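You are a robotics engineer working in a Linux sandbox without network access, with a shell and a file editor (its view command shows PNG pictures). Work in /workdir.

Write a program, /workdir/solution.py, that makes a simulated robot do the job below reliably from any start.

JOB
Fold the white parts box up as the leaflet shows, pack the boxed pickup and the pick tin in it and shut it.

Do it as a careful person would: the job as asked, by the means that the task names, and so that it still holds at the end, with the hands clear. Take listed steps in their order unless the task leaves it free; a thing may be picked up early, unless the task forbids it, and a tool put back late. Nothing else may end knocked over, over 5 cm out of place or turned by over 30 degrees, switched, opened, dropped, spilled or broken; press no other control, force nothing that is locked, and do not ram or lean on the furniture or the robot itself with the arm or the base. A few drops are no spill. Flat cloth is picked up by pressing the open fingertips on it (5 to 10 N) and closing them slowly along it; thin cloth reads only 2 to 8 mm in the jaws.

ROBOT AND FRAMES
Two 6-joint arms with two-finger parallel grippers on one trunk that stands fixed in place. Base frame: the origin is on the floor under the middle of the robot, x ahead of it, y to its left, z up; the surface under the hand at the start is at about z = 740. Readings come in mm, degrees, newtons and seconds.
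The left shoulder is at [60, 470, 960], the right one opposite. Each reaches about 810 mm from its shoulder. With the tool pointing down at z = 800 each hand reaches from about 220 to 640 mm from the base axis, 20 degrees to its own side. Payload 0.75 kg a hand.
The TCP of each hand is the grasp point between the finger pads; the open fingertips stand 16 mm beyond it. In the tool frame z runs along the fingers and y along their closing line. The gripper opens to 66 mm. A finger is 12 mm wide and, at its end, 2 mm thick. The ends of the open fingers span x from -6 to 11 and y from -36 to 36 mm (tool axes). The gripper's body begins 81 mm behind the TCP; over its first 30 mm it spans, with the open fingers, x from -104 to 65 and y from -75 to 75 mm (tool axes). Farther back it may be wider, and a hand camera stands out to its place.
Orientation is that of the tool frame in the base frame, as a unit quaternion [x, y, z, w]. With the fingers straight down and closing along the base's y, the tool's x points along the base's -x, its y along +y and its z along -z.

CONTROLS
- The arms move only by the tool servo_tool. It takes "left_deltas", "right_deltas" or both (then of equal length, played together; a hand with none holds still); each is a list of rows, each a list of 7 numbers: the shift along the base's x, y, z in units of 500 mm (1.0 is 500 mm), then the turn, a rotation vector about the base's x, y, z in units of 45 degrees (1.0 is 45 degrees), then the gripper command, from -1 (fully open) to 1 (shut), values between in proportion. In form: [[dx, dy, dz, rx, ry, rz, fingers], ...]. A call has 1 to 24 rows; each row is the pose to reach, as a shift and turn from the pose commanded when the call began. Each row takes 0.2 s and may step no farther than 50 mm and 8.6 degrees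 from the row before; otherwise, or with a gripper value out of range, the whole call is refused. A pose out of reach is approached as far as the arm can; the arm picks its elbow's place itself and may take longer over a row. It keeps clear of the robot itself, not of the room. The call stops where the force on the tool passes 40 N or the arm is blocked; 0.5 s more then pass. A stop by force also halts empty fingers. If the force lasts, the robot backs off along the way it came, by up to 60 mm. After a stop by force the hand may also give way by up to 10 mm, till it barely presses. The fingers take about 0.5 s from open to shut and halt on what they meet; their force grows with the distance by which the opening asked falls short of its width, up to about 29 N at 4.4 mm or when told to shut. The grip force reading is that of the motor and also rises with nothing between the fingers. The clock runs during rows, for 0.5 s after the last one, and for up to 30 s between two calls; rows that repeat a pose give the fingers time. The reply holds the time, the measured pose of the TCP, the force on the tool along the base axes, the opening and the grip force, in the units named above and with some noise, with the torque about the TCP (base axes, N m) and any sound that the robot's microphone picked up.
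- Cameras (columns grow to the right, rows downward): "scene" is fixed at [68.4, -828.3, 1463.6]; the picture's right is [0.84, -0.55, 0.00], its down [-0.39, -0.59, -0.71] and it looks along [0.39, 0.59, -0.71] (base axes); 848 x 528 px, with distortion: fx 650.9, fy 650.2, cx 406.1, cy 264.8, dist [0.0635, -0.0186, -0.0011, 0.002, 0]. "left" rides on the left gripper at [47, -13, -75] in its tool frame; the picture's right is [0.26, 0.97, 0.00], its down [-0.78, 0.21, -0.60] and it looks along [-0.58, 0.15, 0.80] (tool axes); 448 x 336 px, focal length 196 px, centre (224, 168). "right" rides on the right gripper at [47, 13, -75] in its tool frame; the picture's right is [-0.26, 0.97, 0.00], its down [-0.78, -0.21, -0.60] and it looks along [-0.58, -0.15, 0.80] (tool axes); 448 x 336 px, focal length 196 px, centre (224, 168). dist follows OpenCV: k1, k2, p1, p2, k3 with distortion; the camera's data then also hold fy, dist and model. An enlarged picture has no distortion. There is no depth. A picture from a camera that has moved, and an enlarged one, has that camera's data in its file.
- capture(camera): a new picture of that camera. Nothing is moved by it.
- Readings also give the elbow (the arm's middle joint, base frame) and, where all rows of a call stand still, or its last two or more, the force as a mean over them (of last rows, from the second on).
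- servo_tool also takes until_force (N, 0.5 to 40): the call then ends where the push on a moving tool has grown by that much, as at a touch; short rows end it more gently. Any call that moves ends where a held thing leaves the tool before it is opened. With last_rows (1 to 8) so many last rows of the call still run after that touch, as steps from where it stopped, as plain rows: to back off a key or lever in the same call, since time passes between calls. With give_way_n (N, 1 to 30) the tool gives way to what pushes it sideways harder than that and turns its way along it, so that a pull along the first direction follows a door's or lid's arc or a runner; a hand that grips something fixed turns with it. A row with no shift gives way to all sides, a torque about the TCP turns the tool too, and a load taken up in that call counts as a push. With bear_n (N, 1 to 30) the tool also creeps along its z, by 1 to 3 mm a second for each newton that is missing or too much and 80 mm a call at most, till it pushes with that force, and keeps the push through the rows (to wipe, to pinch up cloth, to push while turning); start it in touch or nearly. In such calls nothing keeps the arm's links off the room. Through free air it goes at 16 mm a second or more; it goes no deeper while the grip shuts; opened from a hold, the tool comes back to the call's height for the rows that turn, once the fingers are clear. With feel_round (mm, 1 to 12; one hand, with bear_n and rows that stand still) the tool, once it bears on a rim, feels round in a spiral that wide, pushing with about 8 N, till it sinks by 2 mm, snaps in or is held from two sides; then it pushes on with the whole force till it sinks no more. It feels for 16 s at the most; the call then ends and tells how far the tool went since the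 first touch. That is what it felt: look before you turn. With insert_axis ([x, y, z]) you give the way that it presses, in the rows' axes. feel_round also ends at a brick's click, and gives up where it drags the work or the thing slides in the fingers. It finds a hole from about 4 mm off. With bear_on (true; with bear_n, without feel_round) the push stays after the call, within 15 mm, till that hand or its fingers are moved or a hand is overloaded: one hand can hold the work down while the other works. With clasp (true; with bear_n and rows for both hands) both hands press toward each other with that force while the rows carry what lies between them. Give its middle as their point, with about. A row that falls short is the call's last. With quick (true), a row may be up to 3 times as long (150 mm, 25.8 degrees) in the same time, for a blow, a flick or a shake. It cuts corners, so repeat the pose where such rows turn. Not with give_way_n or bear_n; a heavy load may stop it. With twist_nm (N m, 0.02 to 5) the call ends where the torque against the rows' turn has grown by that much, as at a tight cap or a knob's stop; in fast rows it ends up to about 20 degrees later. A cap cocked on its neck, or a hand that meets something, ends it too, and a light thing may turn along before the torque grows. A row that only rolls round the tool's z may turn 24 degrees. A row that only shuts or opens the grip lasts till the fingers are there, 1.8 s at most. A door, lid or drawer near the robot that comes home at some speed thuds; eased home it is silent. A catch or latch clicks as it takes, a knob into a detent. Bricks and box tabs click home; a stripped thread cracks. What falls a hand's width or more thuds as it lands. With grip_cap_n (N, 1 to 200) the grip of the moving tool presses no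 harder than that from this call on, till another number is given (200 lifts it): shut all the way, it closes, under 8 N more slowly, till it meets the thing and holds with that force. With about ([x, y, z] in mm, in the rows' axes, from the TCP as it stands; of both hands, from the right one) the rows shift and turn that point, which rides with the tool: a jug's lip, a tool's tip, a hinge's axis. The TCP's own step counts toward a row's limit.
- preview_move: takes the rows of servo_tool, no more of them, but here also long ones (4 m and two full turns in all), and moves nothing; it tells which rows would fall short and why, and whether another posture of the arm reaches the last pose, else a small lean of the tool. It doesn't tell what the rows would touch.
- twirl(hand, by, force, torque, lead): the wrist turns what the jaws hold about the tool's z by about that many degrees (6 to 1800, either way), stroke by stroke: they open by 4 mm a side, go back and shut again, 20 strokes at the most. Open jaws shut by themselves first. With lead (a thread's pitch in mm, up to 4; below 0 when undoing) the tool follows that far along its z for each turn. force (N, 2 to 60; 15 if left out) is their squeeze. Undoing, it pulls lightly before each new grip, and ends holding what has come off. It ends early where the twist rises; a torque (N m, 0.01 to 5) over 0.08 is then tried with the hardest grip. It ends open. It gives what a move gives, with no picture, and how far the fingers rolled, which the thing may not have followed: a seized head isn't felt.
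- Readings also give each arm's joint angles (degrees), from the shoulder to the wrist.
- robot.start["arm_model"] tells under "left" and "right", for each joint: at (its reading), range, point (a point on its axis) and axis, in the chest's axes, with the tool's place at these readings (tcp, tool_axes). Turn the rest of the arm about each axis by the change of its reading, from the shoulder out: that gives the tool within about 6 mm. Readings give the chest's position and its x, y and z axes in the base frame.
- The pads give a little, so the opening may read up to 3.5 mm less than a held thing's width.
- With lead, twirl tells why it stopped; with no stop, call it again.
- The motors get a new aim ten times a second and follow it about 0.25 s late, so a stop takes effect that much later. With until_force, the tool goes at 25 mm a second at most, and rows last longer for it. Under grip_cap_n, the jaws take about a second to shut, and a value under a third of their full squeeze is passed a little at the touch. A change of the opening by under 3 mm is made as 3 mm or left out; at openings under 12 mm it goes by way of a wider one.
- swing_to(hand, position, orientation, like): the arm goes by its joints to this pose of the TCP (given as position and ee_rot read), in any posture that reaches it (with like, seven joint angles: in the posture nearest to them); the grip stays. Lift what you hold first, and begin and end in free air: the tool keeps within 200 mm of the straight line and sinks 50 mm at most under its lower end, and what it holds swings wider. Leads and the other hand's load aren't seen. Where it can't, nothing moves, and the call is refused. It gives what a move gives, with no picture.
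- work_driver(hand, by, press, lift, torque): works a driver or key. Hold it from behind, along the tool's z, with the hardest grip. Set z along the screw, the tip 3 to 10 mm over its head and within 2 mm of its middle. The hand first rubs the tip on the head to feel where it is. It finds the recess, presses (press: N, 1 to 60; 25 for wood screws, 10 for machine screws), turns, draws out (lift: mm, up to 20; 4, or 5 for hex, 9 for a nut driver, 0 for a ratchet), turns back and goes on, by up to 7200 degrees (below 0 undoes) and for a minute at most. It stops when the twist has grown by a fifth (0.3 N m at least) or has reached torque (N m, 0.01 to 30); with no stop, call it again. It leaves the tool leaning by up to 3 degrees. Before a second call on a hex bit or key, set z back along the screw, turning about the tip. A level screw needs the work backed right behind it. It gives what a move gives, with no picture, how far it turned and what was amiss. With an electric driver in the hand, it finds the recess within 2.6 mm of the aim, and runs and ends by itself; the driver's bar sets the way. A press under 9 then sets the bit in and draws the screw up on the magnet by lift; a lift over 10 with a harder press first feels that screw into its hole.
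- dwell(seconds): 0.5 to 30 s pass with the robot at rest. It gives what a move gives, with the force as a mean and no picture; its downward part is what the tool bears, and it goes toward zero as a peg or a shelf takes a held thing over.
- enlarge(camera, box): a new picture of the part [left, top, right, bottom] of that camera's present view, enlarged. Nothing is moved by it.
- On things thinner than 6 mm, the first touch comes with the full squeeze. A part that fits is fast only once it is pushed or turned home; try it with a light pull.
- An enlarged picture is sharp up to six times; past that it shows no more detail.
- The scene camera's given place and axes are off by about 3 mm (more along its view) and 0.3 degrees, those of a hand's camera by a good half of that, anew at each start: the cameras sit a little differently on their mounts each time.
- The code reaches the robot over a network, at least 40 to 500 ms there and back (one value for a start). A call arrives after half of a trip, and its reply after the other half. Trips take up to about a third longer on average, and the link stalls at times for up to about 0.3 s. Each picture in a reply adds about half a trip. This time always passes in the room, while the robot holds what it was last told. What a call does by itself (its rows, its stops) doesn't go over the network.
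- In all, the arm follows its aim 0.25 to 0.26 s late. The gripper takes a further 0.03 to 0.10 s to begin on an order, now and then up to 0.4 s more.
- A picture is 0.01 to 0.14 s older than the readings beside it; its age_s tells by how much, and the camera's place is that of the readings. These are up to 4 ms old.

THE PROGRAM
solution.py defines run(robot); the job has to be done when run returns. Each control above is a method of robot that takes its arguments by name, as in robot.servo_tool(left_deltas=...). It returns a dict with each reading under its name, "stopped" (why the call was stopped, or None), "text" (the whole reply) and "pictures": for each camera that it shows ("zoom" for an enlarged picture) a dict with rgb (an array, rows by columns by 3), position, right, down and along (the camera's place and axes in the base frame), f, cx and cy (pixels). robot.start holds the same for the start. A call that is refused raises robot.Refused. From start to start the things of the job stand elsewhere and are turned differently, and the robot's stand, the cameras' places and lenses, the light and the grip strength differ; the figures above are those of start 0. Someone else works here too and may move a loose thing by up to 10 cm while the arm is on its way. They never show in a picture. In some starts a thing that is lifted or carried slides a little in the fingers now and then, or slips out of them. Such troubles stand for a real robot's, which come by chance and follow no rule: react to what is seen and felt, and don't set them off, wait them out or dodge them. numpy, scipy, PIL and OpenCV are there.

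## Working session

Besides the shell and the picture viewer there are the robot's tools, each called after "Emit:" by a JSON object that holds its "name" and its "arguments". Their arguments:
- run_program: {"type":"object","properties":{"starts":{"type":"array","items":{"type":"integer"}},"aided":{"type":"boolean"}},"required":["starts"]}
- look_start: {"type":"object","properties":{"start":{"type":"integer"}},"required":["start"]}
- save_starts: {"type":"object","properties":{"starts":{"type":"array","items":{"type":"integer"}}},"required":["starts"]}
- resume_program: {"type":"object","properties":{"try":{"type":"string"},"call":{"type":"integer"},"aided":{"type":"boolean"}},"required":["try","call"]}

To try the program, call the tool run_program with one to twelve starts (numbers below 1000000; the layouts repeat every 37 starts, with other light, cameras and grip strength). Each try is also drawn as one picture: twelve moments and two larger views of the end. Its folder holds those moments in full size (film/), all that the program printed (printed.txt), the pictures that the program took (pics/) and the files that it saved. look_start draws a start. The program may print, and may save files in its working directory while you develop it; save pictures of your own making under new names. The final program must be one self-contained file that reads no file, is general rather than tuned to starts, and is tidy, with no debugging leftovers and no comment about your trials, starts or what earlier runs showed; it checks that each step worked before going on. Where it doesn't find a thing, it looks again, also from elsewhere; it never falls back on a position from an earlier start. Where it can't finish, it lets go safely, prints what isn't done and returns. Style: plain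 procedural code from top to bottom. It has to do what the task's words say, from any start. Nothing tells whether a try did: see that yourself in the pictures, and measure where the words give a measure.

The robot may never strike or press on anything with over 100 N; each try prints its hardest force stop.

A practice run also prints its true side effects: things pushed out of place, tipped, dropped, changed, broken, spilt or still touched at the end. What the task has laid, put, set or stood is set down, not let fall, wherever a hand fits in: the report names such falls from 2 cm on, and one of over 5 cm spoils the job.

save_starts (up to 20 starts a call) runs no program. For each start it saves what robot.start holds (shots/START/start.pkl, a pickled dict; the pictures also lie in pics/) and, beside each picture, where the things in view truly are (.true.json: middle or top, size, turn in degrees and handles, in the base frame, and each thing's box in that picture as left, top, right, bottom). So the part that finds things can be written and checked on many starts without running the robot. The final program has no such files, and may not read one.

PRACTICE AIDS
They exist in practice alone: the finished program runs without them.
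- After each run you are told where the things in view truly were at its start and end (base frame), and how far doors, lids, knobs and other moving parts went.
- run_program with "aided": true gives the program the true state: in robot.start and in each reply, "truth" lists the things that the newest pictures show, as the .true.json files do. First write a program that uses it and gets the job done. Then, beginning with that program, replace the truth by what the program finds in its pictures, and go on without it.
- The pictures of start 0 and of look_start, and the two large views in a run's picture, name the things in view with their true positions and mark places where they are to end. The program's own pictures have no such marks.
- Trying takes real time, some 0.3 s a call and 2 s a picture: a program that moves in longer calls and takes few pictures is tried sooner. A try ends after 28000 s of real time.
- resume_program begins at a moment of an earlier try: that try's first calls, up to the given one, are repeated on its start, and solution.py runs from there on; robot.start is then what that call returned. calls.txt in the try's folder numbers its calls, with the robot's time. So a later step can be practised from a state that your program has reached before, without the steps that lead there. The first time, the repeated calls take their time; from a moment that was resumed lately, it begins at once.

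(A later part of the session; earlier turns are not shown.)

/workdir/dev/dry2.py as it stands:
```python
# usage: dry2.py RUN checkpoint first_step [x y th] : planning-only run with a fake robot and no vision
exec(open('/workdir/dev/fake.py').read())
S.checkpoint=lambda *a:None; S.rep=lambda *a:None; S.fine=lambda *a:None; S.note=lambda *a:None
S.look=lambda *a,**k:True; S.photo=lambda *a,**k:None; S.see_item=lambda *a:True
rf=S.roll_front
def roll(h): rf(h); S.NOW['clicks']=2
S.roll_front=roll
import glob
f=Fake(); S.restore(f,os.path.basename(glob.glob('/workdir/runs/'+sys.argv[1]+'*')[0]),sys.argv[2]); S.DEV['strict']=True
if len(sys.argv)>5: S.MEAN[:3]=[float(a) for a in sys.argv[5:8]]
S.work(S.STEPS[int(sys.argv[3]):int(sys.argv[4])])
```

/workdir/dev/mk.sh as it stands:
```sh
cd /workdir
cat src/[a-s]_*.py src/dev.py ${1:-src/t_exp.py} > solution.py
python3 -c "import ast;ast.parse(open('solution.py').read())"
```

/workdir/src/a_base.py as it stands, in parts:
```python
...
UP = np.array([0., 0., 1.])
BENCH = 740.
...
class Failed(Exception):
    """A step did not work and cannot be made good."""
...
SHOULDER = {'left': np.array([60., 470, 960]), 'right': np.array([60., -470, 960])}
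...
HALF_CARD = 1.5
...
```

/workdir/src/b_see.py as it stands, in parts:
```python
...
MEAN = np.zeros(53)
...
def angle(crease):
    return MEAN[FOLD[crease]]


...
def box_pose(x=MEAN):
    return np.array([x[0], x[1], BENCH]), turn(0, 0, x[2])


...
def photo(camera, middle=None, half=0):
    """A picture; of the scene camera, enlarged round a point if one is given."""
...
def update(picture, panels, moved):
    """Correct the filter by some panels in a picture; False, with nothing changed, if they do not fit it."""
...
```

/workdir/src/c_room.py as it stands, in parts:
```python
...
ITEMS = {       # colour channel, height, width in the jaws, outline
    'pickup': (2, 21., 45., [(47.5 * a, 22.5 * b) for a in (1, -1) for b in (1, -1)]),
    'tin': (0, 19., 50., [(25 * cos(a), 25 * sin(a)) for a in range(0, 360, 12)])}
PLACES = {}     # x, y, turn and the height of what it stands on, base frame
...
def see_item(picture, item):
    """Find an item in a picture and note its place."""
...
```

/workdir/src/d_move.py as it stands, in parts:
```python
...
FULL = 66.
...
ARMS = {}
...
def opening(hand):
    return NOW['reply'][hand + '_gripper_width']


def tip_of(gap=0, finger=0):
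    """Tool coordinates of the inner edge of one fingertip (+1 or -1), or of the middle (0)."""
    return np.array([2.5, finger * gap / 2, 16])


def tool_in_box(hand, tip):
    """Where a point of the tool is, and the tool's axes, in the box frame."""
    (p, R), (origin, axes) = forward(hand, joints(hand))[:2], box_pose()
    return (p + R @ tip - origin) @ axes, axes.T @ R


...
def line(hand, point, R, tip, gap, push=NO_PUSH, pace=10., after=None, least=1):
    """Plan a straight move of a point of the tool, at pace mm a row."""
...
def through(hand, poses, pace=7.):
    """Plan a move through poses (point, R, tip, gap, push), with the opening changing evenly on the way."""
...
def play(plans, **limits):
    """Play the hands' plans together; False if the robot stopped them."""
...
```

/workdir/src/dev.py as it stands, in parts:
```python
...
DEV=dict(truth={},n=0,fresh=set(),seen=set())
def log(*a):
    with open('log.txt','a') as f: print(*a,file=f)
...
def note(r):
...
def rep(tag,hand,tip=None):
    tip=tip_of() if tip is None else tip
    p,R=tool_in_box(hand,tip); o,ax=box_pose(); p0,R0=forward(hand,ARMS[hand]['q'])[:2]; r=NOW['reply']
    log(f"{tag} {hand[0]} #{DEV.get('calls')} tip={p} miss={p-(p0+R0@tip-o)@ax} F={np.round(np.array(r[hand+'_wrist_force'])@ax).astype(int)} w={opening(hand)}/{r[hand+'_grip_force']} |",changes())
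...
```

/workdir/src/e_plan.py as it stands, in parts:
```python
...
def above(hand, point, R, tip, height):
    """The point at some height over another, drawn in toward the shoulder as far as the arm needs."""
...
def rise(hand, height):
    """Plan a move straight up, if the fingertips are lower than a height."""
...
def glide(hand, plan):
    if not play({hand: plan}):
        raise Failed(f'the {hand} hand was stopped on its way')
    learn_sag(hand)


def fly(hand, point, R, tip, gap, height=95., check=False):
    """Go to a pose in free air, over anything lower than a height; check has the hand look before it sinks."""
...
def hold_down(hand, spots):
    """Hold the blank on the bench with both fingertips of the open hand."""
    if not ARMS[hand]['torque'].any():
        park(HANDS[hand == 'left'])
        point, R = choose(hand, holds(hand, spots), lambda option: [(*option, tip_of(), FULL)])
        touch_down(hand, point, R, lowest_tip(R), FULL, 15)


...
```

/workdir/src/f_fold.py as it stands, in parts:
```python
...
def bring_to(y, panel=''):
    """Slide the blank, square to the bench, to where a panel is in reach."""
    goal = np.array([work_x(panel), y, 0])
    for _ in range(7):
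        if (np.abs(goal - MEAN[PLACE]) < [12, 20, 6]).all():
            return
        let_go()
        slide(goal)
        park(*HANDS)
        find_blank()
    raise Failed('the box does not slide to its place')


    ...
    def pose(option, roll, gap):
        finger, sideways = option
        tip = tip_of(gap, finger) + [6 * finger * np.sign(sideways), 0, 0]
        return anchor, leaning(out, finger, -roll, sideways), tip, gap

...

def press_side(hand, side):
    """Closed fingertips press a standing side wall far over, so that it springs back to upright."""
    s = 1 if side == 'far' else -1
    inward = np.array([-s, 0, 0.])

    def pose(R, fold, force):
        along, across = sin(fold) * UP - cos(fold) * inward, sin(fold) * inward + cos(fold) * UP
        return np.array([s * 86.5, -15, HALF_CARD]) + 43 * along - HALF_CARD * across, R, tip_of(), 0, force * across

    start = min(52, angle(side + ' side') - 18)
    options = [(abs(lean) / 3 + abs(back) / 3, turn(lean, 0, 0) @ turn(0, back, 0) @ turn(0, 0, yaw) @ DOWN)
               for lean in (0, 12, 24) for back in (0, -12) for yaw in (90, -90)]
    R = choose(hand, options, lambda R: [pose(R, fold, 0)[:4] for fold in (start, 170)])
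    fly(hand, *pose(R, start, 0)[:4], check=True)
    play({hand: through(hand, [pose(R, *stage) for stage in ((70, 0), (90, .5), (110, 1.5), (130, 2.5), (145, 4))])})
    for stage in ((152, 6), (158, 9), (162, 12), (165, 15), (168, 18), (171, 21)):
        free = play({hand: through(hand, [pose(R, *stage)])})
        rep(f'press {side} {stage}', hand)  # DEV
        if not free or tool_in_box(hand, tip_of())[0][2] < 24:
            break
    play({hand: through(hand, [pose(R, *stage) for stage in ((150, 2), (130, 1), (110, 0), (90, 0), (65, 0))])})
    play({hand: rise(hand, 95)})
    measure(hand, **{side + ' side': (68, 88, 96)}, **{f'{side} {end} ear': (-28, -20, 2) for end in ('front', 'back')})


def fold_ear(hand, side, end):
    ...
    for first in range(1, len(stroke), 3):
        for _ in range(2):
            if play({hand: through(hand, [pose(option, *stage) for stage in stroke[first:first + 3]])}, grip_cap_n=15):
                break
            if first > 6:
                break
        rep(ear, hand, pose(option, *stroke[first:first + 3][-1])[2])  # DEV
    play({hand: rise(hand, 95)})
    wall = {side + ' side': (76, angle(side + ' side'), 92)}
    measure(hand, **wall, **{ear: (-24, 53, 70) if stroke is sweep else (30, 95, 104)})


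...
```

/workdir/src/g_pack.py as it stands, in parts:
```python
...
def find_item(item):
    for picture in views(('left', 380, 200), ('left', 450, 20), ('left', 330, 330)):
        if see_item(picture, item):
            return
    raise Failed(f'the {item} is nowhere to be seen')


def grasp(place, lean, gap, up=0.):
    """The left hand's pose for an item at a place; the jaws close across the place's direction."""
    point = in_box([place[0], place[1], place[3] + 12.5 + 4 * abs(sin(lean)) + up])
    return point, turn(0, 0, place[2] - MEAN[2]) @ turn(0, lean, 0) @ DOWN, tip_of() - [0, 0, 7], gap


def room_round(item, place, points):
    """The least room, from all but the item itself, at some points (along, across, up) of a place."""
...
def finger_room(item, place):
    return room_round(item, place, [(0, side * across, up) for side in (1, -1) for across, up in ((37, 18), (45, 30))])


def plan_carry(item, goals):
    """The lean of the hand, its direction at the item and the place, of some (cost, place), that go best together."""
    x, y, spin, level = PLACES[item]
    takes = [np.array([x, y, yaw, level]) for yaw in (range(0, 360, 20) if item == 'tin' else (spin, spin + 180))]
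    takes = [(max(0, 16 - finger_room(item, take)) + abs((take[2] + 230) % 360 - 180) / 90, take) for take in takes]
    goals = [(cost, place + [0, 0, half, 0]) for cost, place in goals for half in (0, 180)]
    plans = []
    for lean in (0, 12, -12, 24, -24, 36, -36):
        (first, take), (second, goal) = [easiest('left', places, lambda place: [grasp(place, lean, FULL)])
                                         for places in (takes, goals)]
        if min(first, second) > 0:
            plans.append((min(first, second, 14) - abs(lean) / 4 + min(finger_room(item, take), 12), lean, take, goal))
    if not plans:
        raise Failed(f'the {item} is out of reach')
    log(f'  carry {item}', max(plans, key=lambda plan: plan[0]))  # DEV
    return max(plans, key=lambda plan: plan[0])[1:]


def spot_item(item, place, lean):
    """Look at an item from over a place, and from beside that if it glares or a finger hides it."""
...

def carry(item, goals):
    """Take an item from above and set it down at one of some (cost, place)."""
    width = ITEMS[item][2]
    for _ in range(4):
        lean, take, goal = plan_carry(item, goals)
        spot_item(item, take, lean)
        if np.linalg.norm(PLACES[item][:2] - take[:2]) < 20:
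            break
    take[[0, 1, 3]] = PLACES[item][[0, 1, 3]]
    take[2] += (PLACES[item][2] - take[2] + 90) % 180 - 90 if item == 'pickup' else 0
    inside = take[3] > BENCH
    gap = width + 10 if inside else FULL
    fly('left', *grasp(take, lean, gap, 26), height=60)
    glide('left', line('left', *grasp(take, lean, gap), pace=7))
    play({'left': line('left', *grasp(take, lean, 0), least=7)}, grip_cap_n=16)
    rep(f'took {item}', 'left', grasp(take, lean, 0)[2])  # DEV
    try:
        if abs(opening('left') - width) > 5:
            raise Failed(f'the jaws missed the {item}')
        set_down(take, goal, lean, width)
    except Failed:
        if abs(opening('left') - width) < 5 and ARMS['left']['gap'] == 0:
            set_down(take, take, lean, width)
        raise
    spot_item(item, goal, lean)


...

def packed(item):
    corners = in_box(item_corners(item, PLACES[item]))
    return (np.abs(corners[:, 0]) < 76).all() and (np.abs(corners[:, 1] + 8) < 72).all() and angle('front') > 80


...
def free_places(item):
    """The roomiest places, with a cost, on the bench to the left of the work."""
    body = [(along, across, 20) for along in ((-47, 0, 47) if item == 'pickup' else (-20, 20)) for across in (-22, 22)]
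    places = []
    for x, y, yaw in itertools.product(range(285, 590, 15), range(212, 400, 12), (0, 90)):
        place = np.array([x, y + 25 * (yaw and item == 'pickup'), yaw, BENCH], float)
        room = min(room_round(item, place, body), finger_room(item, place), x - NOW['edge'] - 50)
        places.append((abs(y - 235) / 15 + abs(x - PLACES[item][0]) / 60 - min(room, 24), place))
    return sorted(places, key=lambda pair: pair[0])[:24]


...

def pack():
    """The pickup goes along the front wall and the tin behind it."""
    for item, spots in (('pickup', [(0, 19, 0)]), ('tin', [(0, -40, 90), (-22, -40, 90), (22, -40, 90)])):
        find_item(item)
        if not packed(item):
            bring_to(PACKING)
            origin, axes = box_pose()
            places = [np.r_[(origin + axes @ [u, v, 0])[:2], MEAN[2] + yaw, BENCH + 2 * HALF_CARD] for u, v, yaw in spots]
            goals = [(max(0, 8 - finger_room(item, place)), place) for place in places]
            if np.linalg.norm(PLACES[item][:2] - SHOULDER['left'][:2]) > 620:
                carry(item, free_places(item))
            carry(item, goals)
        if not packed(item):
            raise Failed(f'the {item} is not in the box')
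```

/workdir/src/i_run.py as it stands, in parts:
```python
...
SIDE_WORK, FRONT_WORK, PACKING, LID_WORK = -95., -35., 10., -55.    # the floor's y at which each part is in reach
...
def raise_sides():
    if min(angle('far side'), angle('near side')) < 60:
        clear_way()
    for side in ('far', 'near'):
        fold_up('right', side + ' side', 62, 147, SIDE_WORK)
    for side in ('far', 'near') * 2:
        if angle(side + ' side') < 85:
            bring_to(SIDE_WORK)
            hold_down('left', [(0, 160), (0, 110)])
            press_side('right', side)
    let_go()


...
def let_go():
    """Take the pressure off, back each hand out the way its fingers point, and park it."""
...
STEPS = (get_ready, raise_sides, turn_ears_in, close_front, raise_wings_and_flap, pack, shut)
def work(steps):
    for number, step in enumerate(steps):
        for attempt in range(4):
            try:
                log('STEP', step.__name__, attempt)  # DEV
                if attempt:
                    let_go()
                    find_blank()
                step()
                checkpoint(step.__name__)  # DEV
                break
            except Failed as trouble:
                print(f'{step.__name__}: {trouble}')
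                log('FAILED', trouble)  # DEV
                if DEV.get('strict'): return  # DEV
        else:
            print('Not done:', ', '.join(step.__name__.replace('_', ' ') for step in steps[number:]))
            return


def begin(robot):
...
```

```bash
cd /workdir; python3 - <<'EOF'
p='src/f_fold.py'; s=open(p).read()
s=s.replace('''def press_side(hand, side):
    """Closed fingertips press a standing side wall far over, so that it springs back to upright."""''','''def press_side(hand, side, overfold):
    """Closed fingertips press a standing side wall far over, so that it springs back to upright; gives how far."""''')
a=s.index("    for stage in ((152, 6), (158, 9)"); b=s.index("    play({hand: through(hand, [pose(R, *stage) for stage in ((150, 2)")
s=s[:a]+'''    for force in range(5, 27, 2):
        free = play({hand: through(hand, [pose(R, overfold + 2, force)])})
        u, _, z = tool_in_box(hand, tip_of())[0]
        fold = 183 - np.degrees(np.arctan2(z - HALF_CARD, 86.5 - abs(u)))
        if force > 12: rep(f'press {side} {force} {fold:.1f}', hand)  # DEV
        if not free or fold > overfold - .7:
            break
'''+s[b:]
s=s.replace("""**{f'{side} {end} ear': (-28, -20, 2) for end in ('front', 'back')})
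""","""**{f'{side} {end} ear': (-44, -26, 0) for end in ('front', 'back')})
    return fold
""")
s=s.replace("{side + ' side': (68, 88, 96)}","{side + ' side': (68, 89, 98)}")
s=s.replace("wall = {side + ' side': (76, angle(side + ' side'), 92)}","wall = {side + ' side': (78, angle(side + ' side'), 94)}")
s=s.replace("{ear: (-24, 53, 70) if stroke is sweep","{ear: (-36, 53, 70) if stroke is sweep")
open(p,'w').write(s)

p='src/i_run.py'; s=open(p).read()
a=s.index("    for side in ('far', 'near') * 2:"); b=s.index("    let_go()\n\n\ndef turn_ears_in")
s=s[:a]+'''    for side, overfold in (('far', 155.5), ('near', 157.)):
        for _ in range(4):
            if angle(side + ' side') < 87.8:
                bring_to(SIDE_WORK)
                hold_down('left', [(0, 160), (0, 110)])
                overfold = press_side('right', side, overfold) + np.clip(90 - angle(side + ' side'), 0, 5)
        if angle(side + ' side') < 85:
            raise Failed(f'the {side} side does not stay upright')
'''+s[b:]
open(p,'w').write(s)

p='src/g_pack.py'; s=open(p).read()
a=s.index("def carry(item, goals):"); b=s.index("def packed(item):")
s=s[:a]+'''def holding(item):
    return ARMS['left']['gap'] == 0 and abs(opening('left') - ITEMS[item][2]) < 5


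def stays_at(item, take):
    """Whether an item was last seen at about a place, which is then made exact."""
    shift, spin = PLACES[item] - take, (PLACES[item][2] - take[2] + 90) % 180 - 90
    shift[2] = spin if item == 'pickup' else 0
    take += shift
    return np.linalg.norm(shift) < 16


def pick_up(item, take, lean):
    """Close the jaws on an item, with a last look from close by; False if it is gone from its place."""
    spot_item(item, take, lean)
    if not stays_at(item, take):
        return False
    gap = ITEMS[item][2] + 10 if take[3] > BENCH else FULL
    fly('left', *grasp(take, lean, gap, 30), height=60)
    if not (see_item(photo('left'), item) and stays_at(item, take)):
        return False
    glide('left', line('left', *grasp(take, lean, gap), pace=7, after=line('left', *grasp(take, lean, gap, 24))))
    play({'left': line('left', *grasp(take, lean, 0), least=7)}, grip_cap_n=20)
    rep(f'took {item}', 'left', grasp(take, lean, 0)[2])  # DEV
    return holding(item)


def set_down(item, take, goal, lean):
    """Carry an item no higher than the walls need and lower it till it bears; False if it is lost on the way."""
    height = 80. if angle('far side') > 5 else 46.
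    point, R, tip, _ = grasp(goal, lean, 0)
    glide('left', line('left', *grasp(take, lean, 0, 20), pace=7))
    fly('left', above('left', point, R, tip, height), R, tip, 0, height)
    glide('left', line('left', point + 14 * UP, R, tip, 0, pace=12))
    plan = line('left', point - UP, R, tip, 0, pace=4)
    done = holding(item) and play({'left': line('left', point - UP, R, tip, 0, -2 * UP, after=plan)})
    rep('set', 'left', tip)  # DEV
    return done


def carry(item, goals):
    """Take an item from above and set it down at one of some (cost, place), anew if it moves or slips away."""
    for _ in range(8):
        lean, take, goal = plan_carry(item, goals)
        try:
            done = pick_up(item, take, lean) and set_down(item, take, goal, lean)
        except Failed as trouble:  # DEV:        except Failed:
            log('  carry:', trouble)  # DEV
            done = False
        if holding(item) and not done:
            set_down(item, take, take, lean)
        point, R = tool_in_box('left', tip_of())
        play({'left': line('left', point, R, tip_of(), max(opening('left'), ITEMS[item][2] + 9), least=4)})
        play({'left': rise('left', 90)})
        if done:
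            spot_item(item, goal, lean)
            return
        find_item(item)
        if packed(item):
            return
    raise Failed(f'the {item} cannot be taken')


'''+s[b:]
a=s.index("def pack():")
s=s[:a]+'''def places_inside(item):
    """The roomiest places, with a cost, on the box's floor; the pickup goes along one side."""
    origin, axes = box_pose()
    spots = itertools.product((-36, 36), (-8,), (90,))
    if item == 'tin':
        spots = itertools.product((-40, 0, 40), (-42, -25, -8, 10, 26), (0, 90))
    places = [np.r_[(origin + axes @ [u, v, 0])[:2], MEAN[2] + yaw, BENCH + 2 * HALF_CARD] for u, v, yaw in spots]
    return sorted(((-min(body_room(item, place), 16) - min(finger_room(item, place), 16), place) for place in places),
                  key=lambda pair: pair[0])[:6]


def pack():
    for item in ITEMS:
        find_item(item)
        for _ in range(3):
            if not packed(item):
                bring_to(PACKING)
                far = np.linalg.norm(PLACES[item][:2] - SHOULDER['left'][:2]) > 620 and PLACES[item][3] == BENCH
                carry(item, free_places(item) if far else places_inside(item))
        if not packed(item):
            raise Failed(f'the {item} is not in the box')


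'''
s=s.replace('''def plan_carry(item, goals):''','''def body_room(item, place):
    return room_round(item, place, [(*at, 24) for at in ITEMS[item][3][::1 if item == 'pickup' else 4]] + [(0, 0, 24)])


def plan_carry(item, goals):''')
s=s.replace("""    body = [(along, across, 20) for along in ((-47, 0, 47) if item == 'pickup' else (-20, 20)) for across in (-22, 22)]
""","")
s=s.replace("room = min(room_round(item, place, body), finger_room","room = min(body_room(item, place), finger_room")
open(p,'w').write(s)
EOF
sed -n '/def room_round/,/^def plan_carry/p' src/g_pack.py; cat dev/room_test.py | head -40
```

```text
def room_round(item, place, points):
    """The least room, from all but the item itself, at some points (along, across, up) of a place."""
    points = np.array(points, float) @ turn(0, 0, place[2]).T + place[[0, 1, 3]]
    room = np.minimum(NOW['room'][cells(points)], card_distance(in_box(points), panel_frames(MEAN[3:17]))).min()
    for other in set(PLACES) - {item}:
        outline = cv2.convexHull(np.float32(item_corners(other, PLACES[other])[:, :2]))
        room = min(room, *(-cv2.pointPolygonTest(outline, tuple(point[:2]), True) for point in points))
    return room


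def finger_room(item, place):
    return room_round(item, place, [(0, side * across, up) for side in (1, -1) for across, up in ((37, 18), (45, 30))])


def body_room(item, place):
    return room_round(item, place, [(*at, 24) for at in ITEMS[item][3][::1 if item == 'pickup' else 4]] + [(0, 0, 24)])


def plan_carry(item, goals):
import sys,os,pickle,json,time,glob,cv2,numpy as np
sys.path.insert(0,'/workdir'); os.makedirs('/tmp/rt',exist_ok=True); os.chdir('/tmp/rt'); os.system('rm -f /tmp/rt/*')
import solution as S
S.DEV['offline']=True; S.log=lambda *a:None
M,C=S.MEAN.copy(),S.COVARIANCE.copy()
class R: pass
for s in range(20):
    r=R(); r.start=pickle.load(open(f'/workdir/shots/{s}/start.pkl','rb')); S.MEAN[:]=M; S.COVARIANCE[:]=C; S.PLACES.clear()
    S.start_up(r); pic=S.NOW['overview']; T={x['name']:x for x in json.load(open(f'/workdir/shots/{s}/pics/000_scene.true.json'))['things']}
    S.MEAN[:3]=400,-100,0; t=time.time(); c=S.search(pic); t=time.time()-t
    b=T['white parts box']; tr=np.array([*b['centre'][:2],b['yaw']%360-180]); S.MEAN[:3]=c[0]; S.expect(S.PLACE,None,[5,5,2]); ok=S.look([pic])
    out=f'{s} {t:.1f}s {np.array(c[0])-tr} {ok} {S.MEAN[:3]-tr}'
    for it,n in (('pickup','boxed pickup'),('tin','pick tin')):
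        for cam,p in (('s',pic),('l',S.prepare(r.start['pictures']['left'],'left')))[::-1]:
            if S.see_item(p,it) and n in T:
                e=S.PLACES[it][:3]-[*T[n]['centre'][:2],T[n]['yaw']]; e[2]=(e[2]+90)%180-90 if it=='pickup' else 0; out+=f' {it[0]}{cam}{np.round(e).astype(int)}'
            else: out+=f' {it[0]}{cam}-'
    S.map_room(pic); print(out,S.NOW['edge'])
ims=[cv2.imread(f) for f in sorted(glob.glob('s*_room.png'))]
cv2.imwrite('/tmp/m0.png',np.vstack([np.hstack(ims[i:i+4]) for i in range(0,20,4)]))
```

```bash
cd /workdir; python3 - <<'EOF'
p='src/g_pack.py'; s=open(p).read()
s=s.replace("""        except Failed as trouble:  # DEV:        except Failed:
            log('  carry:', trouble)  # DEV
""","""        except Failed as trouble:
            print(f'carrying the {item}: {trouble}')
            log('  carry:', trouble)  # DEV
""")
s=s.replace("""    rep(f'took {item}', 'left', grasp(take, lean, 0)[2])  # DEV
    return holding(item)
""","""    rep(f'took {item}', 'left', grasp(take, lean, 0)[2])  # DEV
    if holding(item):
        glide('left', line('left', *grasp(take, lean, 0, 20), pace=7))
    return holding(item)
""")
s=s.replace("""    glide('left', line('left', *grasp(take, lean, 0, 20), pace=7))
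    fly('left', above('left', point, R, tip, height), R, tip, 0, height)""","""    fly('left', above('left', point, R, tip, height), R, tip, 0, height)""")
open(p,'w').write(s)
EOF
cat > src/t_exp.py <<'EOF'
def run(robot):
    DEV.update(assist=True,strict=True); note(robot.start); DEV['calls']=0
    begin(robot); work(STEPS)
EOF
sh dev/mk.sh; sed -i 's/^S.look=/S.holding=lambda i:S.ARMS["left"]["gap"]==0\nS.look=/' dev/dry2.py; cat >> dev/dry2.py <<'EOF'
EOF
python3 - <<'EOF'
import re
p='/workdir/dev/dry2.py'; s=open(p).read()
s=s.replace("import glob\n","""sd=S.set_down
def set_down(item,take,goal,lean):
    r=sd(item,take,goal,lean); S.PLACES[item]=goal.copy(); return r
S.set_down=set_down
import glob
""",1)
open(p,'w').write(s)
EOF
python3 dev/dry2.py 050_start17 raise_wings 5 6 2>&1 | tail -22 | cut -c1-200; python3 dev/dry2.py 050_start9 get_ready 1 2 2>&1 | tail -32 | cut -c1-150; tail -12 runs/050_start17/log.txt | cut -c1-200
```

```text
RESTORE /workdir/runs/050_start17/cp_raise_wings_and_flap.pkl None 1611.8
STEP pack 0
  slide [407.1 -30.1  -0.7] [392.  10.   0.] {'right': 25}
  carry pickup (26.0, 0, array([364.7, 239.1, 361.8, 740. ]), array([355.9,   2.4,  89.3, 743. ]))
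  carry tin (23.0, 12, array([492.9, 223.1, 280. , 740. ]), array([432.1,  19.5, 179.3, 743. ]))
RESTORE /workdir/runs/050_start9/cp_get_ready.pkl None 93.2
STEP raise_sides 0
  carry tin (26.0, 0, array([434.8, 119.7, 300. , 740. ]), array([435., 236.,  90., 740.]))
  slide [ 414.9 -209.3    8.8] [392. -95.   0.] {'left': 24, 'right': 25}
  choose right margin 14 (1, 0)
  gripped 0 expected 59.7
  choose right margin 16 (1, 0)
  gripped 0 expected 61.0
  choose right margin 19 (1, 0)
  choose right margin 25 (-1, 0)
  gripped 0 expected 59.7
  choose right margin 25 (-1, 0)
  gripped 0 expected 61.0
  choose right margin 18 (1, 0)
  choose left margin 25 
  choose right margin 25 
  choose right margin 24 
done inset 19 r #671 tip=[   1.9 -268.3    5.6] miss=[ 1.9  3.3 -1. ] F=[-3 -3 25] w=37.7/6.4 | P=95
  look118 s225/286 r17/21 s227/288 r59/63 P=54~1(54) box=[407.1 -30.1  -0.7] off=[ 1.1 -0.1 -0.7]
CHECKPOINT raise_wings_and_flap call 674
STEP pack 0
  see pickup s [(array([362.5, 237.1, 181.4]), 0.7)] || [359. 232. 750.   0.   0.]
  slide [407.1 -30.1  -0.7] [392.  10.   0.] {'right': 25}
  look120 r45/48  box=[406.7 -30.1  -0.7] off=[ 0.7 -0.1 -0.7]
  look121 s346/414  box=[391.8   6.5   0.3] off=[ 0.8  0.5 -0.7]
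  carry pickup (26.0, 0, array([362.5, 237.1, 361.4, 740. ]), array([391.8,  25.5, 180.3, 743. ]))
  see pickup l [(array([358. , 232.7, 179.5]), 0.4)] || [359. 232. 750.   0.   0.]
took pickup l #695 tip=[-32.3 225.1  11.6] miss=[ 0.4 -1.1 -0.9] F=[ 1 -1  0] w=6.1/0.1 | P=54 box=391,6,1 t0
FAILED the jaws missed the pickup
```

```bash
cd /workdir; python3 - <<'EOF'
p='src/i_run.py'; s=open(p).read()
s=s.replace("""                if DEV.get('strict'): return  # DEV
""","""                DEV['fails'] = DEV.get('fails', 0) + 1  # DEV
                if DEV.get('strict') or DEV['fails'] > DEV.get('most', 99): return  # DEV
""")
open(p,'w').write(s)
EOF
cat > src/t_exp.py <<'EOF'
def run(robot):
    DEV.update(most=2); note(robot.start); DEV['calls']=0
    begin(robot); work(STEPS)
EOF
sh dev/mk.sh; cp -r src bak/src_0030
```

```text
(no output)
```

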